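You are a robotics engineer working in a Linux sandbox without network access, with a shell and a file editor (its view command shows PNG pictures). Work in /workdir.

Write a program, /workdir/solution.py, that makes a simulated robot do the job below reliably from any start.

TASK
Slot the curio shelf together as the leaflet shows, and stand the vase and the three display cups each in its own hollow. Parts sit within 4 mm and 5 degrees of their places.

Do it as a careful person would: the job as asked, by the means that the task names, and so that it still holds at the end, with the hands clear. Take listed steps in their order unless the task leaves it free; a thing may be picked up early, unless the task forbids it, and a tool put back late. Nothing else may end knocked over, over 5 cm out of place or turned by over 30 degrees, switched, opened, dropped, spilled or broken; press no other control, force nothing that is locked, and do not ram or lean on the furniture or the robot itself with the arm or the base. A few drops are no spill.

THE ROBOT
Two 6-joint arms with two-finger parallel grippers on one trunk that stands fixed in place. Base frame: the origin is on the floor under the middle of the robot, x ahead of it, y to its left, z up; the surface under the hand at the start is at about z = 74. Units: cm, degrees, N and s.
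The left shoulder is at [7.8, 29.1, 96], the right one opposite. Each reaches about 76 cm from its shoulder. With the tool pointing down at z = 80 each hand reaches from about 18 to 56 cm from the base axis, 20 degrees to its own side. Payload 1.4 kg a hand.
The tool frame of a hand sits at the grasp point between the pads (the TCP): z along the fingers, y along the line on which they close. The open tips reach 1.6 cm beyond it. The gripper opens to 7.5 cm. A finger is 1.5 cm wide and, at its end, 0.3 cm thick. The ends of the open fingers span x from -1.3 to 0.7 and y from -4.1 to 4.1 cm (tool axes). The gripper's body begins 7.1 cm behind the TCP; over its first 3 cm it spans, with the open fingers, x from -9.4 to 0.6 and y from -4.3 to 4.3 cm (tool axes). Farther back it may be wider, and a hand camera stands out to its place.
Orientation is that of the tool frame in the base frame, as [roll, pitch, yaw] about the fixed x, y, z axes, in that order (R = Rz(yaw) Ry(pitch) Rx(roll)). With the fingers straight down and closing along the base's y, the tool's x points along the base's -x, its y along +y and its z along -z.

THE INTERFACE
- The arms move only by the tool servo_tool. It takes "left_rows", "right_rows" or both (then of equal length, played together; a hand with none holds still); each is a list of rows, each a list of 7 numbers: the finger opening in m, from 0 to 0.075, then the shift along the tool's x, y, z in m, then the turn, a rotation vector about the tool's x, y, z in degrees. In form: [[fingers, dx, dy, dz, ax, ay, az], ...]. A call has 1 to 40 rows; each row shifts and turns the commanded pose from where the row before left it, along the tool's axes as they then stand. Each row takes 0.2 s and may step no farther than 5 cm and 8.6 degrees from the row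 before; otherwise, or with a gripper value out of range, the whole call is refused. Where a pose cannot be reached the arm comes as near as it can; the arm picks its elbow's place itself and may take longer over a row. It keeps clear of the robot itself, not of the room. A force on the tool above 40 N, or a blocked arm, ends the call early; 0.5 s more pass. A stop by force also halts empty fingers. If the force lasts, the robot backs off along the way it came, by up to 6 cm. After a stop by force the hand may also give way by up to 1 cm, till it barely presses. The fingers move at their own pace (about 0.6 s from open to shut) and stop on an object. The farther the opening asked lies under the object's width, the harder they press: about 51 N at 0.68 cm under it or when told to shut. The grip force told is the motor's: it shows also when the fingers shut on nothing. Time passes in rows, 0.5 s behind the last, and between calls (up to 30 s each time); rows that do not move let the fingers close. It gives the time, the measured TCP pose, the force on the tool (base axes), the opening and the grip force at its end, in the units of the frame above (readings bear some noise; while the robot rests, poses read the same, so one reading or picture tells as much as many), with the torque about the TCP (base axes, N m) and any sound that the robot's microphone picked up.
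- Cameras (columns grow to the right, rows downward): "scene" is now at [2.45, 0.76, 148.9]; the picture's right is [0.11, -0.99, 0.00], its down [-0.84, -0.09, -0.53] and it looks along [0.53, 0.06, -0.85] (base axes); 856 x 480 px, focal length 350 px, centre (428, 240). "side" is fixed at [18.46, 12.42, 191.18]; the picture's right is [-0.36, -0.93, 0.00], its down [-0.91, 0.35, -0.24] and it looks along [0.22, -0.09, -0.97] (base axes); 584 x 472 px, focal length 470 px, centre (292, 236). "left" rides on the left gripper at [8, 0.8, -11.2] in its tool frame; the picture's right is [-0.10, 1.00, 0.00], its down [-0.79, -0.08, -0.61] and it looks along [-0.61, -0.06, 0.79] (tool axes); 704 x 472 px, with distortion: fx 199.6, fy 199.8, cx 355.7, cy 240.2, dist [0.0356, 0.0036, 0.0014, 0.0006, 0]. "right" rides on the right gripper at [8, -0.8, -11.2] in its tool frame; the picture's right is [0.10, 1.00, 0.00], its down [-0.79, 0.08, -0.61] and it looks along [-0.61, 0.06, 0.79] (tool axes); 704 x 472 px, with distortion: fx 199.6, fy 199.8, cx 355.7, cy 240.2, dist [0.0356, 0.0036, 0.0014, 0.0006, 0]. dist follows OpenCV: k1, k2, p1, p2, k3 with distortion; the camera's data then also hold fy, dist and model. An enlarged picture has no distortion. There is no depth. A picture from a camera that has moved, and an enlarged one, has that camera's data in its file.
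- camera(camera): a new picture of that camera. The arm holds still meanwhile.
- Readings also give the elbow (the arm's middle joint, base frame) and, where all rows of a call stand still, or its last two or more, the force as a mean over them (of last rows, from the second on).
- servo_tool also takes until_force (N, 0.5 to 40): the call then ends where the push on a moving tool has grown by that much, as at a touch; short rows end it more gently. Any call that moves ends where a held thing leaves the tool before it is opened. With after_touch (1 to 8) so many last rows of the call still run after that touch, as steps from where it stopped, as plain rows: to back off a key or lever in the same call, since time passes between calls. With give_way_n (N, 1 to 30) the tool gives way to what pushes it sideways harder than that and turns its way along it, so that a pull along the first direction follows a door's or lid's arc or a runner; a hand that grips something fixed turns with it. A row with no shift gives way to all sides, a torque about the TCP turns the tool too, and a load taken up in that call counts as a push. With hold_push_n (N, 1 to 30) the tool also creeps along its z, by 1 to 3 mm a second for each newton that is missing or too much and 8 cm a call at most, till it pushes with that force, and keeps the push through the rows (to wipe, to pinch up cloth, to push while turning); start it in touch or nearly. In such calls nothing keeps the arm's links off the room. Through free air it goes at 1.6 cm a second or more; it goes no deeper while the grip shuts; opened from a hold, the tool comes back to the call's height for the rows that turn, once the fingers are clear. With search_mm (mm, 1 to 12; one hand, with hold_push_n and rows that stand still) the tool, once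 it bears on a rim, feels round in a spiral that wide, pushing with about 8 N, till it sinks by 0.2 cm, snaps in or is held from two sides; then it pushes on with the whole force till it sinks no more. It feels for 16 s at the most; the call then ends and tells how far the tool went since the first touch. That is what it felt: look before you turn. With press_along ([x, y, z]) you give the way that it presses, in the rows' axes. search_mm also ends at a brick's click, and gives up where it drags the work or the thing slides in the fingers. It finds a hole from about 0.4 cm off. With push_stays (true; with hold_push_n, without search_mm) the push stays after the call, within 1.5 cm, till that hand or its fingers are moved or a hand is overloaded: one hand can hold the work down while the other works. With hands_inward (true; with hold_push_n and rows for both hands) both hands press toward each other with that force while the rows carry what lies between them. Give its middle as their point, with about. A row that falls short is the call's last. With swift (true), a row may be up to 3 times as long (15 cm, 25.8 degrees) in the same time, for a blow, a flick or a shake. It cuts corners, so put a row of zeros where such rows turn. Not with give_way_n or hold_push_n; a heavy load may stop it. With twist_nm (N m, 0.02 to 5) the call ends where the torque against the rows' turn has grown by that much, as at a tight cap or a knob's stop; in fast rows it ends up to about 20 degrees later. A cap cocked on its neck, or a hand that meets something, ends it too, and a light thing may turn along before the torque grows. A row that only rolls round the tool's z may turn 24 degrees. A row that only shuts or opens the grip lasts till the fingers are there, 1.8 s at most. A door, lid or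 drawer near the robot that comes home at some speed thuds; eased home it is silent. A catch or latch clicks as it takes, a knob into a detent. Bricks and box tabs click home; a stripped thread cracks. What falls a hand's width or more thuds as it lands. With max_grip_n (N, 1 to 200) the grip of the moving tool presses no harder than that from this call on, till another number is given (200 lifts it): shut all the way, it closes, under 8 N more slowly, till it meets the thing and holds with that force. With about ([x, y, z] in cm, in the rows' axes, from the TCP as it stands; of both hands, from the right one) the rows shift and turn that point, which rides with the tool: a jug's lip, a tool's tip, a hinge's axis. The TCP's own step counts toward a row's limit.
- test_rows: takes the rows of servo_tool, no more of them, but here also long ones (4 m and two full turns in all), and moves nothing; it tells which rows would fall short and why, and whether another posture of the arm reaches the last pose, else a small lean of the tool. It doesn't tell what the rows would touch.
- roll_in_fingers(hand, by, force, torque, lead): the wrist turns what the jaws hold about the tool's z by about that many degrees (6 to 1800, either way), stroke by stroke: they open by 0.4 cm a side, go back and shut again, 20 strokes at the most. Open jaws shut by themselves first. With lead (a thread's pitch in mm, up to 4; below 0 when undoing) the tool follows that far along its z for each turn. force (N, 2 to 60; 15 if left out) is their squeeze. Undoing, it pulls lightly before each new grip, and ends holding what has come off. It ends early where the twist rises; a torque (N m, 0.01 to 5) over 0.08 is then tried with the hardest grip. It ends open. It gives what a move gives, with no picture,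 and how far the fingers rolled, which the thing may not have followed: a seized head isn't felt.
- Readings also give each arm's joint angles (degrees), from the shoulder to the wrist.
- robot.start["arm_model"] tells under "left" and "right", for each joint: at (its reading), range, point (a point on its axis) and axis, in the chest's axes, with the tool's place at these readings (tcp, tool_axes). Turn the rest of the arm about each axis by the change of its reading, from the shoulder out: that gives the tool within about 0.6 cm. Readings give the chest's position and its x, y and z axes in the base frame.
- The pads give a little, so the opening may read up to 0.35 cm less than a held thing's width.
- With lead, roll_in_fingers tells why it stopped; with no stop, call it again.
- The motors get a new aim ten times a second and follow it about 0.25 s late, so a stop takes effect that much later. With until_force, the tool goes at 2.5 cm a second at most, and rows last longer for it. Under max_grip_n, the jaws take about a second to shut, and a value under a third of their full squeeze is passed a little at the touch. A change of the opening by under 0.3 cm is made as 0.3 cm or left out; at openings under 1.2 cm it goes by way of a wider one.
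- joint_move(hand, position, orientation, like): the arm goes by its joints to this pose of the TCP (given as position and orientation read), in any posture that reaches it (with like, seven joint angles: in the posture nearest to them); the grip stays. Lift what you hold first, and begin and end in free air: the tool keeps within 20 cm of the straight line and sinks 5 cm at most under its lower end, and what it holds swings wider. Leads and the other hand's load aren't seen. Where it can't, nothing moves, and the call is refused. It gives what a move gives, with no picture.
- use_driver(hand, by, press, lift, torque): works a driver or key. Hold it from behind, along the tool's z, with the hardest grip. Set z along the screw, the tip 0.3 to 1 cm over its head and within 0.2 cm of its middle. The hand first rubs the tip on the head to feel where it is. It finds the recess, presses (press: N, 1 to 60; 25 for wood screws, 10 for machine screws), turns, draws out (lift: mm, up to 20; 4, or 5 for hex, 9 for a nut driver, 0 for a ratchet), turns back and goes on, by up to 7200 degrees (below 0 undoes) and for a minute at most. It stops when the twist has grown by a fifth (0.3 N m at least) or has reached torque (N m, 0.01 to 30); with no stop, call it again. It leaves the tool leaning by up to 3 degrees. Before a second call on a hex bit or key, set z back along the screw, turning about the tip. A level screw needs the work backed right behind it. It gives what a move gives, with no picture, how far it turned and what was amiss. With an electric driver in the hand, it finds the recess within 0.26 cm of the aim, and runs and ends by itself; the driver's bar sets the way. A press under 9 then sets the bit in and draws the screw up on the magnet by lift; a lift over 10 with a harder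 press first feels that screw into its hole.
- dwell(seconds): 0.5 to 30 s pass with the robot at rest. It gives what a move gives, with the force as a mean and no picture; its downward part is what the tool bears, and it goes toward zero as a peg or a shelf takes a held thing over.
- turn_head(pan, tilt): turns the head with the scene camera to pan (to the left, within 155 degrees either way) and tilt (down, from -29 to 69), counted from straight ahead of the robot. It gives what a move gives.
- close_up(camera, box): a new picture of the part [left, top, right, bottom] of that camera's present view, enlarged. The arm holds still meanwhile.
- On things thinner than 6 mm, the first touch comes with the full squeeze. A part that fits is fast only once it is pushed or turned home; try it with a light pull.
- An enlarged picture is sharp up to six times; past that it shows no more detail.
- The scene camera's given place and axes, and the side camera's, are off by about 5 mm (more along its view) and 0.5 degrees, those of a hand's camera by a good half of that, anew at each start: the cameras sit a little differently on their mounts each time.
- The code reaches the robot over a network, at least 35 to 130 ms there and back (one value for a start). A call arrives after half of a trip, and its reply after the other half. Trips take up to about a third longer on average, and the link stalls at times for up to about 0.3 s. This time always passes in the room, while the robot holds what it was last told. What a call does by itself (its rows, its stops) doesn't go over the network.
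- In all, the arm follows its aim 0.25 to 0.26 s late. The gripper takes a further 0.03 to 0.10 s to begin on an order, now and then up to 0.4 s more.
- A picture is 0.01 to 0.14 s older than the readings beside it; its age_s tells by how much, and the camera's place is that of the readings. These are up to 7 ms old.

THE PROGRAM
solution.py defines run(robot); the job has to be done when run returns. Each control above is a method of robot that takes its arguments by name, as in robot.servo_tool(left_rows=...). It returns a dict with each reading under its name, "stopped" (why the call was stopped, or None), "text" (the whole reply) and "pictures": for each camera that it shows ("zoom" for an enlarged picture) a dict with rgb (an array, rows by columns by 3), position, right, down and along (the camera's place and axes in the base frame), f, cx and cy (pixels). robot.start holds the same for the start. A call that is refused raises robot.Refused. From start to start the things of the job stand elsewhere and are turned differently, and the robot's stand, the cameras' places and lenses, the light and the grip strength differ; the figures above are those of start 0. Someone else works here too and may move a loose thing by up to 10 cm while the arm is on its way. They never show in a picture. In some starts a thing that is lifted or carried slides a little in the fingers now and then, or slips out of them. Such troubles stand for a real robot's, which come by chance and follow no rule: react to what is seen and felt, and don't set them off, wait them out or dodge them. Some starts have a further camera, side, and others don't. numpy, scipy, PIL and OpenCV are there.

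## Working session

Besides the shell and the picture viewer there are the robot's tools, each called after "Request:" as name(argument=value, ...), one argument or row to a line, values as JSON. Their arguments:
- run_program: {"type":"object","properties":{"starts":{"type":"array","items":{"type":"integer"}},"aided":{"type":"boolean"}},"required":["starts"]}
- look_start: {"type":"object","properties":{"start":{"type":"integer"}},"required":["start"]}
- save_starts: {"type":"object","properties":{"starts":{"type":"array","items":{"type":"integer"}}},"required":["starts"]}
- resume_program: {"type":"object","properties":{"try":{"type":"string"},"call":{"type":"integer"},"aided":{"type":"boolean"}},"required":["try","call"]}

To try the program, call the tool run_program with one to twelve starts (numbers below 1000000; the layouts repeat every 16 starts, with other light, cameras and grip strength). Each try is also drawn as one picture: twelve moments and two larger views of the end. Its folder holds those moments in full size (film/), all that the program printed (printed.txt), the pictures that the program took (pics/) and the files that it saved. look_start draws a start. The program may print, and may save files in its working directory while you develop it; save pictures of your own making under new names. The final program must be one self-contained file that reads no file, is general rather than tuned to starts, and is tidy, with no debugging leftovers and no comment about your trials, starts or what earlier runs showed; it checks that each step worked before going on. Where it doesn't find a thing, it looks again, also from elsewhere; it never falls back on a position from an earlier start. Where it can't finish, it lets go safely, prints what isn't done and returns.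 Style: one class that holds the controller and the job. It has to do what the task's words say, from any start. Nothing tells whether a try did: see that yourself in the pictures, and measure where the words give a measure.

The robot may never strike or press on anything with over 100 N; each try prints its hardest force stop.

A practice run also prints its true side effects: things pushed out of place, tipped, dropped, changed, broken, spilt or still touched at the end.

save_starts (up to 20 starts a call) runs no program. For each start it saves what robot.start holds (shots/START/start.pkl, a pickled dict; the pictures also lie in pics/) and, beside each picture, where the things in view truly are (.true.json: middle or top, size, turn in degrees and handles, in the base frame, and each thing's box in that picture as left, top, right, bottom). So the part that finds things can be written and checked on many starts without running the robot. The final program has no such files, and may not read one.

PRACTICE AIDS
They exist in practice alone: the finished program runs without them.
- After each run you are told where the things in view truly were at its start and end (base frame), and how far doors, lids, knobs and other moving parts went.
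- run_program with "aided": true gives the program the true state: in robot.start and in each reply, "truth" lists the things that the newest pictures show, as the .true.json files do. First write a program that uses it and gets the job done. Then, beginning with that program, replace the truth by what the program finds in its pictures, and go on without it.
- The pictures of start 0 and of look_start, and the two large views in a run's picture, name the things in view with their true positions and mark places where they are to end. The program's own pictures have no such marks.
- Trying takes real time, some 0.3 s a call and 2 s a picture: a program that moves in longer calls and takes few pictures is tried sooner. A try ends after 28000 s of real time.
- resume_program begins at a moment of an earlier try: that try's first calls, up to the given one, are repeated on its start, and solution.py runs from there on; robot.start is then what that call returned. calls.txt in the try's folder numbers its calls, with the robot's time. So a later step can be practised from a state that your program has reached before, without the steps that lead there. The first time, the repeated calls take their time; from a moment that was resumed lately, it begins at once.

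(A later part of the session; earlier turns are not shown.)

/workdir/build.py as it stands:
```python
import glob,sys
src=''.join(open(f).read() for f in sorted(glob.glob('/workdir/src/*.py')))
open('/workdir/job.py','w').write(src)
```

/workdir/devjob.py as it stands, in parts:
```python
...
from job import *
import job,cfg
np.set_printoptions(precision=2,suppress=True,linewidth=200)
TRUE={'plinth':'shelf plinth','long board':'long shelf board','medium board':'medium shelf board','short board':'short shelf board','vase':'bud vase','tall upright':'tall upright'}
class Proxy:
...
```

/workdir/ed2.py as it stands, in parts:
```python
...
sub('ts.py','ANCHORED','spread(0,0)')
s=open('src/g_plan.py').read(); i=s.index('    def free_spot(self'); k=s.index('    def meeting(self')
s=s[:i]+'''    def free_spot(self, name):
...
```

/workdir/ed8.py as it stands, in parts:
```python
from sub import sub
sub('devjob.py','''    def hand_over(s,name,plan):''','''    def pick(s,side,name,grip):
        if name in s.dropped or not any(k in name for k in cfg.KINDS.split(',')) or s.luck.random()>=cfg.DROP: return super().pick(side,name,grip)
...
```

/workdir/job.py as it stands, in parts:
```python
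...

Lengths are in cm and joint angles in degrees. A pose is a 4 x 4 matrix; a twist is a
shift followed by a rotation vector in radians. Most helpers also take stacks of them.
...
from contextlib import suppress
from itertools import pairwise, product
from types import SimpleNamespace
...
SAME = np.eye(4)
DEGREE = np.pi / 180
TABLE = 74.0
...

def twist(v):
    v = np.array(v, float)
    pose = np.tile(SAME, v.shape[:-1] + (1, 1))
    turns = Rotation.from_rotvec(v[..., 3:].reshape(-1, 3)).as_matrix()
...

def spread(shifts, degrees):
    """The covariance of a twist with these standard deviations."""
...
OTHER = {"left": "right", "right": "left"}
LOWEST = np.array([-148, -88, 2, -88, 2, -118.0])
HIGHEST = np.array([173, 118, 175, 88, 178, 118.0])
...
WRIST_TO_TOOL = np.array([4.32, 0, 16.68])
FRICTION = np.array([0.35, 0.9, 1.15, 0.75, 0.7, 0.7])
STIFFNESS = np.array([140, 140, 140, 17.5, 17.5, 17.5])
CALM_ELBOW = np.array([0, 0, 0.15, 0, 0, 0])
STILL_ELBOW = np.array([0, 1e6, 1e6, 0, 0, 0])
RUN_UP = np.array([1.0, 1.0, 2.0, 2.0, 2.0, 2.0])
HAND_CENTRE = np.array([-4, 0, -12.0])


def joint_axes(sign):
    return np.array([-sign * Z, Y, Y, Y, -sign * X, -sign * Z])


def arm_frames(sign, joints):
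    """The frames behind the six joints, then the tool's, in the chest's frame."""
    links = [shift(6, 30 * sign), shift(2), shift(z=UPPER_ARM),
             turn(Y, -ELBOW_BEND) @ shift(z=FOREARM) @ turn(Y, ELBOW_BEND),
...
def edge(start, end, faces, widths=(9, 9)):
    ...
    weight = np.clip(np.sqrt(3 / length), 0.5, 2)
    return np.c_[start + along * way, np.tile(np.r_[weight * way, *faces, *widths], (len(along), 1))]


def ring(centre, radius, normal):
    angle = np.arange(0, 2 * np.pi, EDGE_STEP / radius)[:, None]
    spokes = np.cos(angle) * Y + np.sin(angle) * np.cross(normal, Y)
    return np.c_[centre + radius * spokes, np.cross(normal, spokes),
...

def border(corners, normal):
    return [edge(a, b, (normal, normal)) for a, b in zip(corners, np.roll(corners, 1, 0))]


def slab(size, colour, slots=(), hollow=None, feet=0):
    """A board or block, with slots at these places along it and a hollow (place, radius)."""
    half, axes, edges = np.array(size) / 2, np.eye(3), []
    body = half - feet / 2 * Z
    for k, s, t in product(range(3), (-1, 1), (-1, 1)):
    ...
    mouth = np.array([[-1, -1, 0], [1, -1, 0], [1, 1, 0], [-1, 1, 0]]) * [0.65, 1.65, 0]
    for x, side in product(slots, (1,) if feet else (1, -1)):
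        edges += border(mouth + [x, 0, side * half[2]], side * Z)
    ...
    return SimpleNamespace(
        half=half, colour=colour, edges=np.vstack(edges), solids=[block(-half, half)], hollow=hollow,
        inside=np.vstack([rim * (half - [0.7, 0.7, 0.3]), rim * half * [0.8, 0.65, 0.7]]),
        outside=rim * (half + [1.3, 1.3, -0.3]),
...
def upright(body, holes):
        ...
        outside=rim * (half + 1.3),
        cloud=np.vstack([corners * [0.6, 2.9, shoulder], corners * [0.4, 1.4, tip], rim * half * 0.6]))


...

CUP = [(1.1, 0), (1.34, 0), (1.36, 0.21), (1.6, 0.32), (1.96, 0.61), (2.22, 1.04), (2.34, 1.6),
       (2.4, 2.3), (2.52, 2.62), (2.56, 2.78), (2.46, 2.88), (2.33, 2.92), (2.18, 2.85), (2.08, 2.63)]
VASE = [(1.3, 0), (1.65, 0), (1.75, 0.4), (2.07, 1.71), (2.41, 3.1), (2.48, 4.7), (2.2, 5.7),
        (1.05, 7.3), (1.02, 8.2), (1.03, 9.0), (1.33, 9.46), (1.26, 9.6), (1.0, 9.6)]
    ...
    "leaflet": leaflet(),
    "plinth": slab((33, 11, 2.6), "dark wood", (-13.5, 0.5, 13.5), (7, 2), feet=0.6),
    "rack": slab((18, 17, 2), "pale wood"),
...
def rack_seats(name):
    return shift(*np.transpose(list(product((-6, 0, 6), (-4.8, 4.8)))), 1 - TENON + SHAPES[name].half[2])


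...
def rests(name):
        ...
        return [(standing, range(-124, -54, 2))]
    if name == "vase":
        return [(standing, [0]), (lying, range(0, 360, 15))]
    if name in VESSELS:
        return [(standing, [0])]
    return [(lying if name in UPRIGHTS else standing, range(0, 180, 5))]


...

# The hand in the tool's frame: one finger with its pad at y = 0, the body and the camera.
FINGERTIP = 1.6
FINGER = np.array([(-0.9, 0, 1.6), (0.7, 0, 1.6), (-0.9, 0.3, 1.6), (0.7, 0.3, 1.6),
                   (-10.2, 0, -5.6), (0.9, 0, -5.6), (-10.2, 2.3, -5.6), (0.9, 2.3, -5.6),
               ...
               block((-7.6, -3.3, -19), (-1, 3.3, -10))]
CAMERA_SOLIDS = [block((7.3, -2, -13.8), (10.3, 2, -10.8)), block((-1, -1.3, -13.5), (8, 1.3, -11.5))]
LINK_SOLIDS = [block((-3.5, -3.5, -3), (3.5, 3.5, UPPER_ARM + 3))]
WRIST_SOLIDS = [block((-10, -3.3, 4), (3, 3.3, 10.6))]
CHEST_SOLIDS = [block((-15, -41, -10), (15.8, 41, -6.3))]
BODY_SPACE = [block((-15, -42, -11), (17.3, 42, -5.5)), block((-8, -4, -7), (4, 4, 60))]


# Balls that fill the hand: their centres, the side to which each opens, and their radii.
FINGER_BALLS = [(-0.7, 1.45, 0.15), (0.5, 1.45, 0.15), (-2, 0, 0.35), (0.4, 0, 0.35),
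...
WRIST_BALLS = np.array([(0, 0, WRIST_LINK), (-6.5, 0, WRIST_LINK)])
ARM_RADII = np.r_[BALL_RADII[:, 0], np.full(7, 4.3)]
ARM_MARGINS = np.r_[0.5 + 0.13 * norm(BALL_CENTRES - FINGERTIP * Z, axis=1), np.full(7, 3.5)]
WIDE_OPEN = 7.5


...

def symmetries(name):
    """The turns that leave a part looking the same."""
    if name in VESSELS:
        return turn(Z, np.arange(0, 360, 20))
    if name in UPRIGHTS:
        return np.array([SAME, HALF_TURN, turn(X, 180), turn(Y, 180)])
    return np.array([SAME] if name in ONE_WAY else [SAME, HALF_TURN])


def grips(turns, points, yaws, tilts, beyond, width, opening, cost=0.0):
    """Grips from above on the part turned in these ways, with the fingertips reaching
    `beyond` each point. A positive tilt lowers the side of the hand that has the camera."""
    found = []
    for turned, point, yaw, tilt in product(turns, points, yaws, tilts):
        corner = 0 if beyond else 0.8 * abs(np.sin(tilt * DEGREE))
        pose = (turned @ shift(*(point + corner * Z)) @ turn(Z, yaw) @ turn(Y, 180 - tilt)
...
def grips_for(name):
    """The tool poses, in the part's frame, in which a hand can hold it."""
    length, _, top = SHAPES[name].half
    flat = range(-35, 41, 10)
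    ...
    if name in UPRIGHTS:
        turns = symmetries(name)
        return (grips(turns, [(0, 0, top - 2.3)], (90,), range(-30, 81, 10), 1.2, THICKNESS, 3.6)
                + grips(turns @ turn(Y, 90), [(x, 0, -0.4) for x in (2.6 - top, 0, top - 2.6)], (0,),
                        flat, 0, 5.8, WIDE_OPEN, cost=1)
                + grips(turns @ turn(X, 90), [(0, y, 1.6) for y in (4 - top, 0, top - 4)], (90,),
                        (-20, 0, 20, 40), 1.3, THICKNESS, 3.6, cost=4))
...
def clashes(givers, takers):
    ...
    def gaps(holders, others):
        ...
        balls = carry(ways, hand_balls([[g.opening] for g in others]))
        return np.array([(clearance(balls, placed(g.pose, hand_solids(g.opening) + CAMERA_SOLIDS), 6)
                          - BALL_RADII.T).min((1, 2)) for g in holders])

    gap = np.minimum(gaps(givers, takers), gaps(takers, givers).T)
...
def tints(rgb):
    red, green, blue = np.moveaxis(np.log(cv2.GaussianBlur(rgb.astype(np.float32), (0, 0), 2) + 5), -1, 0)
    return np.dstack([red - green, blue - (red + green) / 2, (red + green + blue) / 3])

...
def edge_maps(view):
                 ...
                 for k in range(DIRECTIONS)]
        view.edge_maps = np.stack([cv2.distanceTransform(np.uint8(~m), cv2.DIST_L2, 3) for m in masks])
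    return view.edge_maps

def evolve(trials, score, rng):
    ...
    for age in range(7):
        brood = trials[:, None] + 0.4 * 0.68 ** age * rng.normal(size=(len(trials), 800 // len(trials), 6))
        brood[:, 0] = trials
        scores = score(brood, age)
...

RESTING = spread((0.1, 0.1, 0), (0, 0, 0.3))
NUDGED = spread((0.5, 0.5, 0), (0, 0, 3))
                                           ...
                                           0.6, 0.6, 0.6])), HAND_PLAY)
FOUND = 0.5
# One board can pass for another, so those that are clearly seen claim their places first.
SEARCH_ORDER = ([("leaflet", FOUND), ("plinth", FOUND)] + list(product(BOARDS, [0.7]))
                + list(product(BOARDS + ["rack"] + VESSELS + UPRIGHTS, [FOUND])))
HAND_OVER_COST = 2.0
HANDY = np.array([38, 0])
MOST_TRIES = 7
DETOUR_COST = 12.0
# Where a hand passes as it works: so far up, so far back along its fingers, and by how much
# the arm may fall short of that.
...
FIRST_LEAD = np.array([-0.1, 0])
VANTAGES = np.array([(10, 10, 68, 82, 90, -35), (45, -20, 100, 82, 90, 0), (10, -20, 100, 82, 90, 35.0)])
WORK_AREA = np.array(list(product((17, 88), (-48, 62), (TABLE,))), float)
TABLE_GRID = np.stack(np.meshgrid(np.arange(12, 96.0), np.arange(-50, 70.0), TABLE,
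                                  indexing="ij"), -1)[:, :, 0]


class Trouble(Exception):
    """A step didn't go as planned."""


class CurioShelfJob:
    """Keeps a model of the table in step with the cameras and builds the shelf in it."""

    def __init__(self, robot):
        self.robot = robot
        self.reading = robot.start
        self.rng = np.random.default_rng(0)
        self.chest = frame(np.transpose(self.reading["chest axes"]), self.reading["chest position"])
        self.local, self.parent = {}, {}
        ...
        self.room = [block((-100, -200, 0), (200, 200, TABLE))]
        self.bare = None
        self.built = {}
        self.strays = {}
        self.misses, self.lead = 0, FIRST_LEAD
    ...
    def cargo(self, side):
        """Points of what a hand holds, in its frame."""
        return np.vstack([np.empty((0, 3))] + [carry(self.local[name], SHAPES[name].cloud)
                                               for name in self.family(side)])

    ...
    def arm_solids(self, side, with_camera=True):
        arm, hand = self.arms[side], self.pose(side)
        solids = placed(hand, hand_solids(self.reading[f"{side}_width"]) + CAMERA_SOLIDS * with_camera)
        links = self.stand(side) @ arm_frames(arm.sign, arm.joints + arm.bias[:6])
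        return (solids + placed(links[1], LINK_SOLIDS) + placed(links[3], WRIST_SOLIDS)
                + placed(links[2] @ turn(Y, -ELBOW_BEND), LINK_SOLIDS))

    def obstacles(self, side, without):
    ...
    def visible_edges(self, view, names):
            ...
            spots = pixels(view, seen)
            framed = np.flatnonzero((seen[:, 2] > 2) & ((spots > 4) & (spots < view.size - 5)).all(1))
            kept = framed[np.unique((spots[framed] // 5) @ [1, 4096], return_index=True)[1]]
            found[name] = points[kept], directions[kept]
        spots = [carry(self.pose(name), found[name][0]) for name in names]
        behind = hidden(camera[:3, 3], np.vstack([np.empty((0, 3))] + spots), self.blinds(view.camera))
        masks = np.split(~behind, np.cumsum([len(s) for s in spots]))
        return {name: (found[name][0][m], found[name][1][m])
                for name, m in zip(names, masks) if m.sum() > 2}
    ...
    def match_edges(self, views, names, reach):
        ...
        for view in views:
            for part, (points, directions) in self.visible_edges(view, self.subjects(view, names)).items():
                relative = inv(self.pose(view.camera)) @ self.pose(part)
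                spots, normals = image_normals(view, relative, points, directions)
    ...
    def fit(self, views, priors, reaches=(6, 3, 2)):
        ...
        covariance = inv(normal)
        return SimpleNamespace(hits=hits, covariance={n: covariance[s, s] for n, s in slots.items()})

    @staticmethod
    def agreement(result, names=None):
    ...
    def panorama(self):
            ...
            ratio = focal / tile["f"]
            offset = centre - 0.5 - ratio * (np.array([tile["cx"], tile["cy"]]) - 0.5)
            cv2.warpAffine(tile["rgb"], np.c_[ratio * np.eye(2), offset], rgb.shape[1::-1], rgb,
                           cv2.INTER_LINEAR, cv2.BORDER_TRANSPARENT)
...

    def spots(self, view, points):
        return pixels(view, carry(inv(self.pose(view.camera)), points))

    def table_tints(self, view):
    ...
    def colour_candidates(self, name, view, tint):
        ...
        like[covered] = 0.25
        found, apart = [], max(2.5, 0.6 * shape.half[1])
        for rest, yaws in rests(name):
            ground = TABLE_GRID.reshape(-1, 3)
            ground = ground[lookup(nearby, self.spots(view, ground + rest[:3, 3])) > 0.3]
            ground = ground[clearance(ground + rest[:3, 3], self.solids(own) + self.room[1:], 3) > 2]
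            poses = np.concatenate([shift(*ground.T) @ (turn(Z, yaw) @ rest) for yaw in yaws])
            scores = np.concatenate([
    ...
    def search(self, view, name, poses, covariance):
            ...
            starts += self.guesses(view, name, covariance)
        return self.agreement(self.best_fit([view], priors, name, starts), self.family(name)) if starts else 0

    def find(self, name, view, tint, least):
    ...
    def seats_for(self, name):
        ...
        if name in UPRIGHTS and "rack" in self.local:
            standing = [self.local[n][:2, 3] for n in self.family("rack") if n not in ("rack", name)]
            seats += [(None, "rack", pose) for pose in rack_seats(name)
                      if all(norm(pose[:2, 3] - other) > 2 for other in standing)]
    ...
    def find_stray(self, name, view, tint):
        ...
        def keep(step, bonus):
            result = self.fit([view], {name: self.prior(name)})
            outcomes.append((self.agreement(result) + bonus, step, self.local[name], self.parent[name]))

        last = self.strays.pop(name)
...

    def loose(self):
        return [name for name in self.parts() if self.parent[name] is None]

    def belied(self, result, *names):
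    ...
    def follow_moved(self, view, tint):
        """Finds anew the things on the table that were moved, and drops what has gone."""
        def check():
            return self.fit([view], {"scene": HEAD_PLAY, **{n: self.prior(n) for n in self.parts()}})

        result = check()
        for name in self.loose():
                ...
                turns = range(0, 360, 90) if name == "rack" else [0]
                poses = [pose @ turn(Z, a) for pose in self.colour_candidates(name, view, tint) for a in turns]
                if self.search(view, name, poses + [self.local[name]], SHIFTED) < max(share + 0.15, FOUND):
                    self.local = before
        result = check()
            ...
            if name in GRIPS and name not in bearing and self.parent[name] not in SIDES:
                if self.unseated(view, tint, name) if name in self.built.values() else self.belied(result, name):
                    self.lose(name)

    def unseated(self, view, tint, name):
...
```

```bash
cd /workdir && cat > ed15.py <<'E'
from sub import sub
sub('a','''Lengths are in cm and joint angles in degrees.''','''The program keeps a model of the parts, the hands and the cameras, and fits its edges to the
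pictures. For each step of the leaflet it plans a grip, with a hand-over if need be, brings the
part over its place under the cameras, lowers it and looks whether it sits there. After a
setback it draws back, surveys the table anew and goes on from what it sees.

Lengths are in cm and joint angles in degrees.''')
sub('a','''def twist(v):
''','''def twist(v):
    """The pose that a twist leads to."""
''')
sub('a','''def spread(shifts, degrees):''','''def spread(shifts, degrees):''')
sub('a','''LOWEST = np.array''','''# Joint by joint, from the shoulder out. The third of the seven readings belongs to no motor.
LOWEST = np.array''')
sub('a','''FRICTION = np.array([0.35, 0.9, 1.15, 0.75, 0.7, 0.7])
STIFFNESS = np.array([140, 140, 140, 17.5, 17.5, 17.5])
CALM_ELBOW = np.array([0, 0, 0.15, 0, 0, 0])
STILL_ELBOW = np.array([0, 1e6, 1e6, 0, 0, 0])
RUN_UP = np.array([1.0, 1.0, 2.0, 2.0, 2.0, 2.0])
HAND_CENTRE = np.array([-4, 0, -12.0])
''','''HAND_CENTRE = np.array([-4, 0, -12.0])
# By how many degrees a joint trails its command, its N cm for each degree that it gives, and
# the turn after which it trails steadily.
FRICTION = np.array([0.35, 0.9, 1.15, 0.75, 0.7, 0.7])
STIFFNESS = np.array([140, 140, 140, 17.5, 17.5, 17.5])
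RUN_UP = np.array([1.0, 1.0, 2.0, 2.0, 2.0, 2.0])
# How reluctant each joint is to take part in a small motion.
CALM_ELBOW = np.array([0, 0, 0.15, 0, 0, 0])
STILL_ELBOW = np.array([0, 1e6, 1e6, 0, 0, 0])
''')
sub('a','''# Joint by joint, from the shoulder out. The third of the seven readings belongs to no motor.
''','''# Joint by joint, from the shoulder out; the third of the seven readings is always zero.
''')

sub('b','''    return np.c_[start + along * way, np.tile(np.r_[weight * way, *faces, *widths], (len(along), 1))]
''','''    common = np.concatenate([weight * way, *faces, widths])
    return np.c_[start + along * way, np.tile(common, (len(along), 1))]
''')
sub('b','''def ring(centre, radius, normal):
''','''def ring(centre, radius, normal):
    """Samples of a round edge on a flat face."""
''')
sub('b','''def border(corners, normal):
''','''def border(corners, normal):
    """The edges between these corners on a flat face."""
''')
sub('b','''hollow=None, feet=0):
    """A board or block, with slots at these places along it and a hollow (place, radius)."""''','''hollow=None, legs=0):
    """A board or block, with slots at these places along it and a hollow (place, radius).

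    Like every shape it has its half sizes, its edges, the convex solids that fill it, points
    inside and outside its colour, and a cloud of points that spans it."""''')
sub('b','half - feet / 2 * Z','half - legs / 2 * Z')
sub('b','(1,) if feet else','(1,) if legs else')
sub('b','feet=0.6','legs=0.6')
sub('b','''        half=half, colour=colour, edges=np.vstack(edges), solids=[block(-half, half)], hollow=hollow,
''','''        half=half, colour=colour, hollow=hollow,
        edges=np.vstack(edges), solids=[block(-half, half)],
''')
sub('b','''        cloud=np.vstack([corners * [0.6, 2.9, shoulder], corners * [0.4, 1.4, tip], rim * half * 0.6]))''','''        cloud=np.vstack([corners * [0.6, 2.9, shoulder], corners * [0.4, 1.4, tip],
                         rim * half * 0.6]))''')
sub('b','''CUP = [(1.1, 0), (1.34, 0), (1.36, 0.21), (1.6, 0.32), (1.96, 0.61), (2.22, 1.04), (2.34, 1.6),
       (2.4, 2.3), (2.52, 2.62), (2.56, 2.78), (2.46, 2.88), (2.33, 2.92), (2.18, 2.85), (2.08, 2.63)]''','''CUP = [(1.1, 0), (1.34, 0), (1.36, 0.21), (1.6, 0.32), (1.96, 0.61), (2.22, 1.04), (2.34, 1.6),
       (2.4, 2.3), (2.52, 2.62), (2.56, 2.78), (2.46, 2.88), (2.33, 2.92), (2.18, 2.85),
       (2.08, 2.63)]''')
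sub('b','''    return shift(*np.transpose(list(product((-6, 0, 6), (-4.8, 4.8)))), 1 - TENON + SHAPES[name].half[2])
''','''    """The poses in which an upright can stand in the rack, in the rack's frame."""
    x, y = np.transpose(list(product((-6, 0, 6), (-4.8, 4.8))))
    return shift(x, y, 1 - TENON + SHAPES[name].half[2])
''')
sub('b','''# The hand in the tool's frame: one finger with its pad at y = 0, the body and the camera.
FINGERTIP = 1.6
''','''def symmetries(name):
    """The turns that leave a part looking the same."""
    if name in VESSELS:
        return turn(Z, np.arange(0, 360, 20))
    if name in UPRIGHTS:
        return np.array([SAME, HALF_TURN, turn(X, 180), turn(Y, 180)])
    return np.array([SAME] if name in ONE_WAY else [SAME, HALF_TURN])
#MARK

# ---------------------------------------------------------------------------- the hands

WIDE_OPEN = 7.5
FINGERTIP = 1.6
# The hand in the tool's frame: one finger with its pad at y = 0, the body and the camera.
''')
sub('b','''def symmetries(name):
    """The turns that leave a part looking the same."""
    if name in VESSELS:
        return turn(Z, np.arange(0, 360, 20))
    if name in UPRIGHTS:
        return np.array([SAME, HALF_TURN, turn(X, 180), turn(Y, 180)])
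    return np.array([SAME] if name in ONE_WAY else [SAME, HALF_TURN])


''','')
sub('b','#MARK','')
sub('b','''np.full(7, 3.5)]
WIDE_OPEN = 7.5
''','''np.full(7, 3.5)]
''')
sub('b','''CAMERA_SOLIDS = [block((7.3, -2, -13.8), (10.3, 2, -10.8)), block((-1, -1.3, -13.5), (8, 1.3, -11.5))]
''','''CAMERA_SOLIDS = [block((7.3, -2, -13.8), (10.3, 2, -10.8)),
                 block((-1, -1.3, -13.5), (8, 1.3, -11.5))]
# The arm's links and the chest, each in its own frame, and the space that the hands leave free.
''')
sub('b','''(4, 4, 60))]


# Balls''','''(4, 4, 60))]

# Balls''')
sub('b','''ARM_RADII = np.r_''','''# The same with the seven balls of the forearm and wrist, and the room that each should have.
ARM_RADII = np.r_''')
sub('b','''        turns = symmetries(name)
        return (grips(turns, [(0, 0, top - 2.3)], (90,), range(-30, 81, 10), 1.2, THICKNESS, 3.6)
                + grips(turns @ turn(Y, 90), [(x, 0, -0.4) for x in (2.6 - top, 0, top - 2.6)], (0,),
                        flat, 0, 5.8, WIDE_OPEN, cost=1)
''','''        turns = symmetries(name)
        return (grips(turns, [(0, 0, top - 2.3)], (90,), range(-30, 81, 10), 1.2, THICKNESS, 3.6)
                + grips(turns @ turn(Y, 90), [(x, 0, -0.4) for x in (2.6 - top, 0, top - 2.6)],
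                        (0,), flat, 0, 5.8, WIDE_OPEN, cost=1)
''')
sub('b','''    if name == "vase":
        return (grips([SAME], [(0, 0, top - 0.3)], range(0, 360, 10), range(-20, 81, 10), 0.9, 2.6, 5)
                + grips([SAME], [(0, 0, -0.7)], range(0, 360, 30), (-110, -90, -70, 90, 110), 1, 4.9, 7,
                        cost=2))
''','''    if name == "vase":
        mouth, belly = (0, 0, top - 0.3), (0, 0, -0.7)
        return (grips([SAME], [mouth], range(0, 360, 10), range(-20, 81, 10), 0.9, 2.6, 5)
                + grips([SAME], [belly], range(0, 360, 30), (-110, -90, -70, 90, 110), 1, 4.9, 7,
                        cost=2))
''')
sub('b','''    """The tool poses, in the part's frame, in which a hand can hold it."""
''','''    """The grips in which a hand can hold a part, as tool poses in the part's frame.

    A board is held across its width, by its faces, or by the wall between a slot and its end;
    an upright by its faces from an end, across its width, or by its faces from a side."""
''')
sub('b','''        return np.array([(clearance(balls, placed(g.pose, hand_solids(g.opening) + CAMERA_SOLIDS), 6)
                          - BALL_RADII.T).min((1, 2)) for g in holders])
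''','''        hands = [placed(g.pose, hand_solids(g.opening) + CAMERA_SOLIDS) for g in holders]
        return np.array([(clearance(balls, hand, 6) - BALL_RADII.T).min((1, 2)) for hand in hands])
''')

sub('c','''    red, green, blue = np.moveaxis(np.log(cv2.GaussianBlur(rgb.astype(np.float32), (0, 0), 2) + 5), -1, 0)
''','''    """Each pixel's redness, blueness and lightness."""
    smooth = cv2.GaussianBlur(rgb.astype(np.float32), (0, 0), 2)
    red, green, blue = np.moveaxis(np.log(smooth + 5), -1, 0)
''')
sub('c','''        view.edge_maps = np.stack([cv2.distanceTransform(np.uint8(~m), cv2.DIST_L2, 3) for m in masks])
''','''        view.edge_maps = np.stack([cv2.distanceTransform(np.uint8(~mask), cv2.DIST_L2, 3)
                                   for mask in masks])
''')
sub('c','''        brood = trials[:, None] + 0.4 * 0.68 ** age * rng.normal(size=(len(trials), 800 // len(trials), 6))
''','''        steps = rng.normal(size=(len(trials), 800 // len(trials), 6))
        brood = trials[:, None] + 0.4 * 0.68 ** age * steps
''')

sub('e','''RESTING = spread''','''# How far a thing may be from where the model has it, as covariances of its twist.
RESTING = spread''')
sub('e','''FOUND = 0.5
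''','''
# The share of a part's edges that a picture has to show for the part to count as found.
FOUND = 0.5
''')
sub('e','''HAND_OVER_COST = 2.0
HANDY = np.array([38, 0])
MOST_TRIES = 7
DETOUR_COST = 12.0
''','''WORK_AREA = np.array(list(product((17, 88), (-48, 62), (TABLE,))), float)
TABLE_GRID = np.stack(np.meshgrid(np.arange(12, 96.0), np.arange(-50, 70.0), TABLE,
                                  indexing="ij"), -1)[:, :, 0]
# The joint angles from which a hand's camera looks over the table.
VANTAGES = np.array([(10, 10, 68, 82, 90, -35), (45, -20, 100, 82, 90, 0),
                     (10, -20, 100, 82, 90, 35.0)])

MOST_TRIES = 7
HAND_OVER_COST = 2.0
LEAST_MEETING_COST = 1.5
# A part that costs more than this to bring is first put down near the handy spot.
DETOUR_COST = 12.0
HANDY = np.array([38, 0])
''')
sub('e','''VANTAGES = np.array([(10, 10, 68, 82, 90, -35), (45, -20, 100, 82, 90, 0), (10, -20, 100, 82, 90, 35.0)])
WORK_AREA = np.array(list(product((17, 88), (-48, 62), (TABLE,))), float)
TABLE_GRID = np.stack(np.meshgrid(np.arange(12, 96.0), np.arange(-50, 70.0), TABLE,
                                  indexing="ij"), -1)[:, :, 0]


class Trouble(Exception):
    """A step didn't go as planned."""
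''','')
sub('e','''    """Keeps a model of the table in step with the cameras and builds the shelf in it."""
''','''    """Keeps a model of the table in step with the cameras and builds the shelf in it.

    The model is a tree of named frames: the parts, the hands and the cameras, each with its
    `local` pose in its `parent`. `built` holds the part of each finished step, `strays` the last
    known pose of each part that got away, and `at_work` the arms that aren't parked, the latest
    first. What doesn't go as planned raises a RuntimeError, from which `work` recovers."""
''')
sub('e','''        self.bare = None
''','''        self.bare = None
        self.scene_doubt = spread((0.5, 0.5, 1), 0.5)
''')
sub('h','''            self.scene_doubt = spread((0.5, 0.5, 1), 0.5)
''','')
sub('e','''        arm, hand = self.arms[side], self.pose(side)
        solids = placed(hand, hand_solids(self.reading[f"{side}_width"]) + CAMERA_SOLIDS * with_camera)
        links = self.stand(side) @ arm_frames(arm.sign, arm.joints + arm.bias[:6])
        return (solids + placed(links[1], LINK_SOLIDS) + placed(links[3], WRIST_SOLIDS)
                + placed(links[2] @ turn(Y, -ELBOW_BEND), LINK_SOLIDS))
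''','''        hand = hand_solids(self.reading[f"{side}_width"]) + CAMERA_SOLIDS * with_camera
        links = self.links(side)
        return (placed(self.pose(side), hand) + placed(links[1], LINK_SOLIDS)
                + placed(links[3], WRIST_SOLIDS)
                + placed(links[2] @ turn(Y, -ELBOW_BEND), LINK_SOLIDS))
''')
sub('f','''    def true_joints(self''','''    def links(self, side):
        """The frames behind the arm's joints, as they stand."""
        arm = self.arms[side]
        return self.stand(side) @ arm_frames(arm.sign, arm.joints + arm.bias[:6])

    def true_joints(self''')
sub('f','''        arm = self.arms[side]
        return jacobian(arm.sign, self.stand(side) @ arm_frames(arm.sign, arm.joints + arm.bias[:6]), point)
''','''        return jacobian(SIDES[side], self.links(side), point)
''')
sub('e','''            framed = np.flatnonzero((seen[:, 2] > 2) & ((spots > 4) & (spots < view.size - 5)).all(1))
''','''            within = ((spots > 4) & (spots < view.size - 5)).all(1)
            framed = np.flatnonzero(within & (seen[:, 2] > 2))
''')
sub('e','''        spots = [carry(self.pose(name), found[name][0]) for name in names]
        behind = hidden(camera[:3, 3], np.vstack([np.empty((0, 3))] + spots), self.blinds(view.camera))
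        masks = np.split(~behind, np.cumsum([len(s) for s in spots]))
''','''        world = [carry(self.pose(name), found[name][0]) for name in names]
        behind = hidden(camera[:3, 3], np.vstack([NO_POINTS, *world]), self.blinds(view.camera))
        masks = np.split(~behind, np.cumsum([len(points) for points in world]))
''')
sub('a','''DEGREE = np.pi''','''NO_POINTS = np.empty((0, 3))
DEGREE = np.pi''')
sub('e','''        return np.vstack([np.empty((0, 3))] + [carry(self.local[name], SHAPES[name].cloud)
                                               for name in self.family(side)])''','''        return np.vstack([NO_POINTS] + [carry(self.local[name], SHAPES[name].cloud)
                                        for name in self.family(side)])''')
sub('h','np.empty((0, 3)) if self.parent','NO_POINTS if self.parent')
sub('e','''            for part, (points, directions) in self.visible_edges(view, self.subjects(view, names)).items():
''','''            edges = self.visible_edges(view, self.subjects(view, names))
            for part, (points, directions) in edges.items():
''')
sub('e','''        return SimpleNamespace(hits=hits, covariance={n: covariance[s, s] for n, s in slots.items()})
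''','''        return SimpleNamespace(hits=hits, covariance={
            name: covariance[slot, slot] for name, slot in slots.items()})
''')
sub('e','''            offset = centre - 0.5''','''            origin = centre - 0.5''')
sub('e','''np.c_[ratio * np.eye(2), offset]''','''np.c_[ratio * np.eye(2), origin]''')
sub('e','''    def spots(self, view, points):
''','''    def spots(self, view, points):
        """The pixels at which a view shows these points."""
''')
sub('e','''            ground = ground[clearance(ground + rest[:3, 3], self.solids(own) + self.room[1:], 3) > 2]
''','''            ground = ground[clearance(ground + rest[:3, 3], others, 3) > 2]
''')
sub('e','''        found, apart = [], max(2.5, 0.6 * shape.half[1])
''','''        found, apart, others = [], max(2.5, 0.6 * shape.half[1]), self.solids(own) + self.room[1:]
''')
sub('e','''        return self.agreement(self.best_fit([view], priors, name, starts), self.family(name)) if starts else 0
''','''        if not starts:
            return 0
        return self.agreement(self.best_fit([view], priors, name, starts), self.family(name))
''')
sub('e','''            standing = [self.local[n][:2, 3] for n in self.family("rack") if n not in ("rack", name)]
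''','''            standing = [self.local[other][:2, 3] for other in self.family("rack")
                        if other not in ("rack", name)]
''')
sub('e','''            result = self.fit([view], {name: self.prior(name)})
            outcomes.append((self.agreement(result) + bonus, step, self.local[name], self.parent[name]))
''','''            share = self.agreement(self.fit([view], {name: self.prior(name)}))
            outcomes.append((share + bonus, step, self.local[name], self.parent[name]))
''')
sub('e','''    def loose(self):
''','''    def loose(self):
        """The parts that lie or stand by themselves."""
''')
sub('e','''        def check():
            return self.fit([view], {"scene": HEAD_PLAY, **{n: self.prior(n) for n in self.parts()}})
''','''        def check():
            priors = {name: self.prior(name) for name in self.parts()}
            return self.fit([view], {"scene": HEAD_PLAY, **priors})
''')
sub('e','''                poses = [pose @ turn(Z, a) for pose in self.colour_candidates(name, view, tint) for a in turns]
                if self.search(view, name, poses + [self.local[name]], SHIFTED) < max(share + 0.15, FOUND):
''','''                poses = [pose @ turn(Z, angle) for pose in self.colour_candidates(name, view, tint)
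                         for angle in turns] + [self.local[name]]
                if self.search(view, name, poses, SHIFTED) < max(share + 0.15, FOUND):
''')
sub('e','''                if self.unseated(view, tint, name) if name in self.built.values() else self.belied(result, name):
''','''                built = name in self.built.values()
                if self.unseated(view, tint, name) if built else self.belied(result, name):
''')
sub('e','''            return self.agreement(result) > self.agreement(seated) + 0.15 or self.belied(result, name)
        spots = self.spots(view, carry(self.pose(name), SHAPES[name].inside))
        coloured = name in VESSELS and likeness(lookup(tint, spots), SHAPES[name].colour).mean() > 0.25
''','''            gain = self.agreement(result) - self.agreement(seated)
            return gain > 0.15 or self.belied(result, name)
        samples = lookup(tint, self.spots(view, carry(self.pose(name), SHAPES[name].inside)))
        coloured = name in VESSELS and likeness(samples, SHAPES[name].colour).mean() > 0.25
''')
sub('e','''            result = self.fit([view], {"scene": self.scene_doubt, **dict.fromkeys(lying, NUDGED)}, (4, 2, 2))
''','''            priors = {"scene": self.scene_doubt, **dict.fromkeys(lying, NUDGED)}
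            result = self.fit([view], priors, (4, 2, 2))
''')

sub('f','''        """An arm's state: its readings, the readings aimed at and the angles commanded for that."""
''','''        """An arm's state: its readings, the readings aimed at, the angles commanded for that and
        the way in which each joint last turned; its grip; the poses at which it had setbacks;
        and what the pictures have told of its biases."""
''')
sub('f','''        return bias[..., :6] + bias[..., 6:12] * jacobian(SIDES[side], frames, centre)[..., 2] / DEGREE
''','''        levers = jacobian(SIDES[side], frames, centre)[..., 2] / DEGREE
        return bias[..., :6] + bias[..., 6:12] * levers
''')
sub('f','''        tool = arm_frames(SIDES[side], joints + self.joint_errors(side, joints, bias))[..., -1, :, :]
''','''        angles = joints + self.joint_errors(side, joints, bias)
        tool = arm_frames(SIDES[side], angles)[..., -1, :, :]
''')
sub('f','''    def note(self, reply):
''','''    def note(self, reply):
        """Takes the readings of a reply into the model."""
''')
sub('f','''            command = np.clip(commands[-1] + aim - arm.aim + FRICTION * (way - arm.way), *COMMAND_RANGE)
''','''            command = commands[-1] + aim - arm.aim + FRICTION * (way - arm.way)
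            command = np.clip(command, *COMMAND_RANGE)
''')
sub('f','''        rows = np.c_[np.full(len(steps), arm.opening / 100), steps[:, :3] / 100, steps[:, 3:] / DEGREE]
''','''        rows = np.c_[np.full(len(steps), arm.opening), steps] / np.repeat([100, DEGREE], [4, 3])
''')
sub('f','''    def set_fingers(self, side, opening, **options):
''','''    def set_fingers(self, side, opening, **options):
        """Opens or shuts the fingers, a second time if a stop comes in between."""
''')
sub('f','''        turns, _ = nnls((self.slopes(side, point) / leeway).T * arm.way, np.r_[-depth * Z, 0, 0, 0] / leeway)
''','''        slopes = self.slopes(side, point) / leeway
        turns, _ = nnls(slopes.T * arm.way, np.r_[-depth * Z, 0, 0, 0] / leeway)
''')
sub('f','''        self.play(side, arm.aim + turns + np.minimum(4 * time, 1) * (arm.joints - arm.aim) + time * give)
''','''        lag = np.minimum(4 * time, 1) * (arm.joints - arm.aim)
        self.play(side, arm.aim + turns + lag + time * give)
''')
sub('f','''        run_in = 1 - np.linspace(1, 0, 9)[:, None] ** 2
        self.play(side, np.vstack([paced(arm.sign, corners, 2.8), before + run_in * (goal - before)]),
                  trust=1 if far else 0.75)
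''','''        run_in = before + (1 - np.linspace(1, 0, 9)[:, None] ** 2) * (goal - before)
        self.play(side, np.vstack([paced(arm.sign, corners, 2.8), run_in]),
                  trust=1 if far else 0.75)
''')

sub('g','''        costs += 1.5 * sum(np.exp(-((offset(snag, hands) / np.repeat([15, 15 * DEGREE], 3)) ** 2).sum(-1))
                           for snag in self.arms[side].snags) ** 2
''','''        apart = [offset(snag, hands) / np.repeat([15, 15 * DEGREE], 3)
                 for snag in self.arms[side].snags]
        costs += 1.5 * sum(np.exp(-dot(step, step)) for step in apart) ** 2
''')
sub('g','''        gaps = clearance(self.arm_balls(side, joints[reached], openings), obstacles, 7.5) - ARM_RADII
''','''        balls = self.arm_balls(side, joints[reached], openings)
        gaps = clearance(balls, obstacles, 7.5) - ARM_RADII
''')
sub('g','''        stations = TAKING_LOW if name in BOARDS else TAKING
        return {side: [g.cost for g in holds] + self.awkwardness(
            side, self.pose(name)[None], holds, self.obstacles(side, [name]) + list(extra), stations)[0]
                for side in SIDES}
''','''        stations, costs = TAKING_LOW if name in BOARDS else TAKING, {}
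        for side in SIDES:
            obstacles = self.obstacles(side, [name]) + list(extra)
            reaching = self.awkwardness(side, self.pose(name)[None], holds, obstacles, stations)[0]
            costs[side] = reaching + [g.cost for g in holds]
        return costs
''')
sub('g','''        side, costs = min(self.taking_costs(name, holds, extra).items(), key=lambda item: item[1].min())
        return (side, holds[costs.argmin()]) if np.isfinite(costs.min()) else None
''','''        costs = self.taking_costs(name, holds, extra)
        side = min(SIDES, key=lambda side: costs[side].min())
        return (side, holds[costs[side].argmin()]) if np.isfinite(costs[side].min()) else None

    def gets_blocked(self, name, solids):
        """Whether these solids, once there, would keep the hands from a part."""
        return self.easiest(name, GRIPS[name]) and not self.easiest(name, GRIPS[name], solids)
''')
sub('g','''        heights = [] if self.parent[name] in SIDES else [5, 2.5]
        return next((up for up in heights if np.isfinite(self.awkwardness(
            side, self.pose(name)[None], [grip], self.obstacles(side, [name]), [(up, 4.5, 3), (up, 7.5, 4)]))), 0)
''','''        part, obstacles = self.pose(name)[None], self.obstacles(side, [name])
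        for up in [] if self.parent[name] in SIDES else [5, 2.5]:
            stations = [(up, 4.5, 3), (up, 7.5, 4)]
            if np.isfinite(self.awkwardness(side, part, [grip], obstacles, stations)):
                return up
        return 0
''')
sub('g','''            camera = carry(inv(foot) @ pose, BALL_CENTRES[-1])[0, 2] - ARM_RADII[len(BALL_CENTRES) - 1]
''','''            camera = carry(inv(foot) @ pose, BALL_CENTRES[-1])[0, 2] - BALL_RADII[-1, 0]
''')
sub('g','''        """Where a free hand best sees the part in the other one, across that one's line of sight."""
''','''        """Where a free hand best sees the other one's part, across that one's line of sight."""
''')
sub('g','''        points, blinds = carry(self.pose(name), SHAPES[name].cloud), self.blinds(f"{side} camera", [name])
''','''        points = carry(self.pose(name), SHAPES[name].cloud)
        blinds = self.blinds(f"{side} camera", [name])
''')
s=open('src/g_plan.py').read()
a=s.index('    def free_spot'); b=s.index('    def onward_cost')
s=s[:a]+'''    def rest_options(self, name):
        """Sets of poses in which a held part can be put aside, the best first: their base, the
        poses, and a cost for crowding. As a last resort it is set down the way it hangs."""
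        if name in UPRIGHTS and "rack" in self.local:
            seats = np.array([pose for _, base, pose in self.seats_for(name) if base == "rack"])
            poses = self.pose("rack") @ seats.reshape(-1, 1, 4, 4) @ symmetries(name)
            yield "rack", poses.reshape(-1, 4, 4), 0
        cloud, obstacles = SHAPES[name].cloud, self.obstacles(self.parent[name], [name])
        room = cv2.distanceTransform(self.bare, cv2.DIST_L2, 3)
        ground = TABLE_GRID[::2, ::2][room[::2, ::2] > 2.5]
        ground = ground[np.argsort(norm(ground[:, :2] - HANDY, axis=1))[:400]]
        spots = (shift(*ground.T)[:, None] @ turn(Z, np.arange(0, 360, 15))).reshape(-1, 4, 4)
        hanging = turn(Y, 180) @ self.local[name]
        for rest in safe_rests(name) + [shift(z=-carry(hanging, cloud)[:, 2].min()) @ hanging]:
            poses = spots @ rest
            points = carry(poses, cloud)
            gaps = np.minimum(lookup(room, (points - TABLE_GRID[0, 0])[..., 1::-1]),
                              clearance(points, obstacles[1:], 4)).min(1)
            yield None, poses[gaps > 1.2], (4 - gaps[gaps > 1.2]) ** 2 / 3

    def free_spot(self, name):
        """Where a hand best puts its part aside: the rack or the table, and the pose there."""
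        side, grip = self.parent[name], self.present_grip(name)
        for base, poses, crowding in self.rest_options(name):
            costs = (self.placing_costs(side, name, poses, [grip], base)[:, 0]
                     + norm(poses[:, :2, 3] - HANDY, axis=1) / 15 + crowding)
            spots = []
            while len(spots) < 10 and np.isfinite(costs).any():
                best = poses[costs.argmin()]
                spots.append((costs.min() + 2 * min(self.onward_cost(name, best), 20), best))
                apart, angle = norm(offset(best, poses).reshape(-1, 2, 3), axis=2).T
                costs[apart < 7 if name in VESSELS else angle < 0.4] = np.inf
            if spots:
                return base, inv(self.pose(base)) @ min(spots, key=lambda spot: spot[0])[1]
        raise Trouble(f"there is no free spot for the {name}")

'''+s[b:]
a=s.index('    def plan(self')
s=s[:a]+'''    def plan(self, name, target):
        """The best way to bring a part to its target: the hand and grip that take it or hold
        it, and for a hand-over the other hand's grip and the pose at which they meet."""
        holds, holder = GRIPS[name], self.parent[name]
        if holder in SIDES:
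            firsts, taking = [self.present_grip(name)], {holder: np.zeros(1)}
        else:
            firsts, taking = holds, self.taking_costs(name, holds)
        plans, ends = [], target @ symmetries(name)

        def placing(side, candidates):
            return self.placing_costs(side, name, ends, candidates, True).min(0)

        def promising(cost):
            return cost + HAND_OVER_COST + LEAST_MEETING_COST < min(plan.cost for plan in plans)

        for side, costs in taking.items():
            costs = costs + placing(side, firsts)
            plans.append(SimpleNamespace(cost=costs.min(), side=side, grip=firsts[costs.argmin()],
                                         next_grip=None))
        for side, costs in taking.items():
            if not promising(costs.min()):
                continue
            some = np.argsort(costs)[:min(40, np.isfinite(costs).sum())]
            onward = [g.cost for g in holds] + placing(OTHER[side], holds)
            pairs = costs[some, None] + clashes([firsts[k] for k in some], holds) + onward
            for i, k in zip(*np.unravel_index(np.argsort(pairs, None)[:150], pairs.shape)):
                if promising(pairs[i, k]):
                    cost, where = self.meeting(name, side, firsts[some[i]], holds[k])
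                    plans.append(SimpleNamespace(
                        cost=pairs[i, k] + HAND_OVER_COST + cost, side=side, grip=firsts[some[i]],
                        next_grip=holds[k], meeting=where))
        return min(plans, key=lambda plan: plan.cost)

    def waypoints(self, side, joints):
        """Joint angles above and behind these, by which an arm can come or go."""
        arm = self.arms[side]
        upward = (PARKED - joints) * [0, 1, 1, 1, 0, 0]
        raised = joints + np.outer([0, 0.12, 0.25, 0.5, 1], upward)
        tool = self.hand_model(side, joints, arm.bias)
        shifts = np.array([(0, 0, 6), (0, 0, 13), (0, 0, 22), (-8, 0, 3), (-15, 0, 7),
                           (0, 9 * arm.sign, 5), -10 * tool[:3, 2]])
        moved, costs = self.strain(side, shift(*shifts.T) @ tool)
        return np.vstack([raised, moved[np.isfinite(costs)] - arm.bias[:6]])

    def path(self, side, goal):
        """Corners, in joint angles, of a short way to the goal that keeps well clear of things."""
        arm, cargo = self.arms[side], self.cargo(side)
        obstacles = self.obstacles(side, self.family(side)) + self.arm_solids(OTHER[side])

        def cost(starts, ends):
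            joints = np.linspace(*np.broadcast_arrays(starts, ends), 20, axis=-2)
            tools = self.hand_model(side, joints, arm.bias)
            balls = self.arm_balls(side, joints + arm.bias[:6], self.reading[f"{side}_width"])
            gaps = np.minimum((clearance(balls, obstacles, 9) - ARM_RADII).min(-1),
                              clearance(carry(tools, cargo), obstacles, 5).min(-1, initial=5))
            length = norm((ends - starts) * [1, 1, 0.7, 0.5, 0.4, 0.3], axis=-1)
            crowding = (np.maximum(4.5 - gaps, 0) ** 4).mean(-1) / 3
            return length * (1 + crowding) + 500 * (gaps < 0).sum(-1)

        firsts, lasts = self.waypoints(side, arm.aim), self.waypoints(side, goal)
        total = cost(arm.aim, firsts)[:, None] + cost(lasts, goal) + cost(firsts[:, None], lasts)
        first, last = np.unravel_index(total.argmin(), total.shape)
        return [arm.aim, firsts[first], lasts[last], goal]
'''
open('src/g_plan.py','w').write(s)
sub('g','''        gaps = [(clearance(centres, obstacles, 10) - ARM_RADII).min((1, 2)) for centres in (ours, theirs)]
        gaps += [(norm(a[:, 0, -7:, None] - b[:, 0, None], axis=-1) - ARM_RADII[-1] - ARM_RADII).min((1, 2))
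                 for a, b in ((ours, theirs), (theirs, ours))]
        gap = np.min(gaps, 0)
''','''        gaps = [clearance(balls, obstacles, 10) for balls in (ours, theirs)]
        gaps += [norm(a[:, 0, -7:, None] - b[:, 0, None], axis=-1) - ARM_RADII[-1]
                 for a, b in ((ours, theirs), (theirs, ours))]
        gap = (np.hstack(gaps) - ARM_RADII).min((1, 2))
''')

sub('h','''    def observe(self, views, side, name):
''','''    def observe(self, views, side, name):
        """Fits the model to these views, and learns from it where the hands truly are."""
''')
sub('h','''            result = self.refit(views, priors, name, result, levered(SWUNG, self.local[name][:3, 3]), 0.03)
''','''            swung = levered(SWUNG, self.local[name][:3, 3])
            result = self.refit(views, priors, name, result, swung, 0.03)
''')
sub('h','''        if self.pinched(name) and self.parent[name] == side and self.agreement(result, [name]) > FOUND:
''','''        clear = self.agreement(result, [name]) > FOUND
        if clear and self.pinched(name) and self.parent[name] == side:
''')
sub('h','''        for doubt, enough in searches:
            if self.agreement(result, [name]) < enough:
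                result = self.refit(views, {**priors, name: priors[name] + wider / 9}, name, result, doubt, 0.1)
''','''        priors = {**priors, name: priors[name] + wider / 9}
        for doubt, enough in searches:
            if self.agreement(result, [name]) < enough:
                result = self.refit(views, priors, name, result, doubt, 0.1)
''')
sub('h','''    def centre_camera(self, side, name):
        """Places a hand's camera on its mount so that it sees a pinched part midway."""
        normal = self.local[name][:3, 0 if name in UPRIGHTS else 2]
''','''    def face_normal(self, name):
        """The normal of a flat part's faces, in its parent's frame."""
        return self.local[name][:3, 0 if name in UPRIGHTS else 2]

    def centre_camera(self, side, name):
        """Places a hand's camera on its mount so that it sees a pinched part midway."""
        normal = self.face_normal(name)
''')
sub('h','''            if not above and norm(miss[:2]) < 0.2 + 0.04 * attempt and norm(miss[3:]) < 1.2 * DEGREE:
                break
''','''            aligned = norm(miss[:2]) < 0.2 + 0.04 * attempt and norm(miss[3:]) < 1.2 * DEGREE
            if aligned and not above:
                break
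''')
sub('h','''    def take(self, side, name, grip):
''','''    def take(self, side, name, grip):
        """Shuts a hand on a part, which then lies midway between the pads."""
''')
sub('h','''            normal = self.local[name][:3, 0 if name in UPRIGHTS else 2]
            self.local[name] = twist([0, 0, 0, *np.cross(normal, Y * np.sign(normal[1]))]) @ self.local[name]
''','''            normal = self.face_normal(name)
            flush = twist([0, 0, 0, *np.cross(normal, Y * np.sign(normal[1]))])
            self.local[name] = flush @ self.local[name]
''')
sub('h','''    def pick(self, side, name, grip):
''','''    def pick(self, side, name, grip):
        """Takes a part up from where it lies."""
''')
sub('h','''    def hand_over(self, name, plan):
''','''    def hand_over(self, name, plan):
        """Passes a part to the other hand, in the grip that the plan has for it."""
''')
sub('h','''        shown = [(name, target())] + [(other, self.pose(other)) for other in under if other != "plinth"]
        result = self.look(side, name, np.vstack([carry(pose, SHAPES[n].cloud) for n, pose in shown]))
''','''        shown = [carry(self.pose(n), SHAPES[n].cloud) for n in under if n != "plinth"]
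        result = self.look(side, name, np.vstack([carry(target(), SHAPES[name].cloud), *shown]))
''')
sub('h','''        return SimpleNamespace(gaps=gaps, aside=norm(gaps[:, :2], axis=1).max(), above=gaps[:, 2].max(),
                               leaning=lean(inv(target()) @ self.pose(name)))
''','''        return SimpleNamespace(gaps=gaps, leaning=lean(inv(target()) @ self.pose(name)),
                               aside=norm(gaps[:, :2], axis=1).max(), above=gaps[:, 2].max())
''')
sub('h','''        One that hasn't entered is also led toward its place."""''','''        One that hasn't entered is also led toward its place. For an upright the shoulder and
        elbow keep out of the sway, as their friction would hop it out of its slot."""''')
sub('h','''        turns = (self.joint_turns(side, middle, np.outer(np.minimum(2 * time, 1), home))
                 + self.joint_turns(side, middle, sway, CALM_ELBOW if name in BOARDS else STILL_ELBOW))
''','''        turns = self.joint_turns(side, middle, np.outer(np.minimum(2 * time, 1), home))
        turns += self.joint_turns(side, middle, sway, CALM_ELBOW if name in BOARDS else STILL_ELBOW)
''')
sub('h','''        turns = self.joint_turns(side, pivot, np.array([0 * straight, straight, straight + [0, 0, 3, 0, 0, 0]]))
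''','''        lifted = straight + [0, 0, 3, 0, 0, 0]
        turns = self.joint_turns(side, pivot, np.array([np.zeros(6), straight, lifted]))
''')
sub('h','''        costs = self.placing_costs(side, name, target() @ symmetries(name), [self.present_grip(name)], base)
''','''        ends = target() @ symmetries(name)
        costs = self.placing_costs(side, name, ends, [self.present_grip(name)], base)
''')
sub('h','''        if base and (miss.aside > 0.35 or np.abs(miss.gaps[:, 2]).max() > 0.3 or miss.leaning > 4.5):
''','''        sits = miss.aside <= 0.35 and np.abs(miss.gaps[:, 2]).max() <= 0.3 and miss.leaning <= 4.5
        if base and not sits:
''')
sub('h','''    def waiting(self, names):
''','''    def waiting(self, names):
        """Those of these parts that are found and not yet built in."""
''')
sub('h','''            if name not in names and (held or self.easiest(name, GRIPS[name]) and not self.easiest(name, GRIPS[name], coming)):
                self.move_aside(name)
        name, plan = min(((n, self.plan(n, self.target(step))) for n in names),
                         key=lambda pair: (pair[0] not in held, pair[0] not in self.strays, pair[1].cost))
        for move in range(10):
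            if plan.cost > (DETOUR_COST if move == 0 else 1e9):
''','''            if name not in names and (held or self.gets_blocked(name, coming)):
                self.move_aside(name)
        target, below = partial(self.target, step), [self.built[k] for k in STEPS[step][3]]
        name = min(names, key=lambda n: (n not in held, n not in self.strays,
                                         self.plan(n, target()).cost))
        for move in range(10):
            plan = self.plan(name, target())
            if np.isinf(plan.cost) or (move == 0 and plan.cost > DETOUR_COST):
''')
sub('h','''            elif self.place(name, "plinth", lambda: self.target(step), [self.built[k] for k in STEPS[step][3]]):
''','''            elif self.place(name, "plinth", target, below):
''')
sub('h','''                return
            plan = self.plan(name, self.target(step))
''','''                return
''')
sub('h','''        """Brings the part of one of the leaflet's steps to its place."""''','''        """Brings the part of one of the leaflet's steps to its place. Another part that is in a
        hand, or that this one would block, is first put aside."""''')
sub('a','''from itertools''','''from functools import partial
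from itertools''')
import glob
for f in glob.glob('src/*.py'):
    s=open(f).read().replace('Trouble','RuntimeError'); open(f,'w').write(s)
sub('devjob.py',"import job,cfg\n","import job,cfg\nTrouble=RuntimeError\n")
sub('t41.py','except Trouble','except RuntimeError')
E
python ed15.py && python build.py && python lint.py
```

```text
used once: ['__init__']
no docstring: ['__init__', 'cost']
long: []
```

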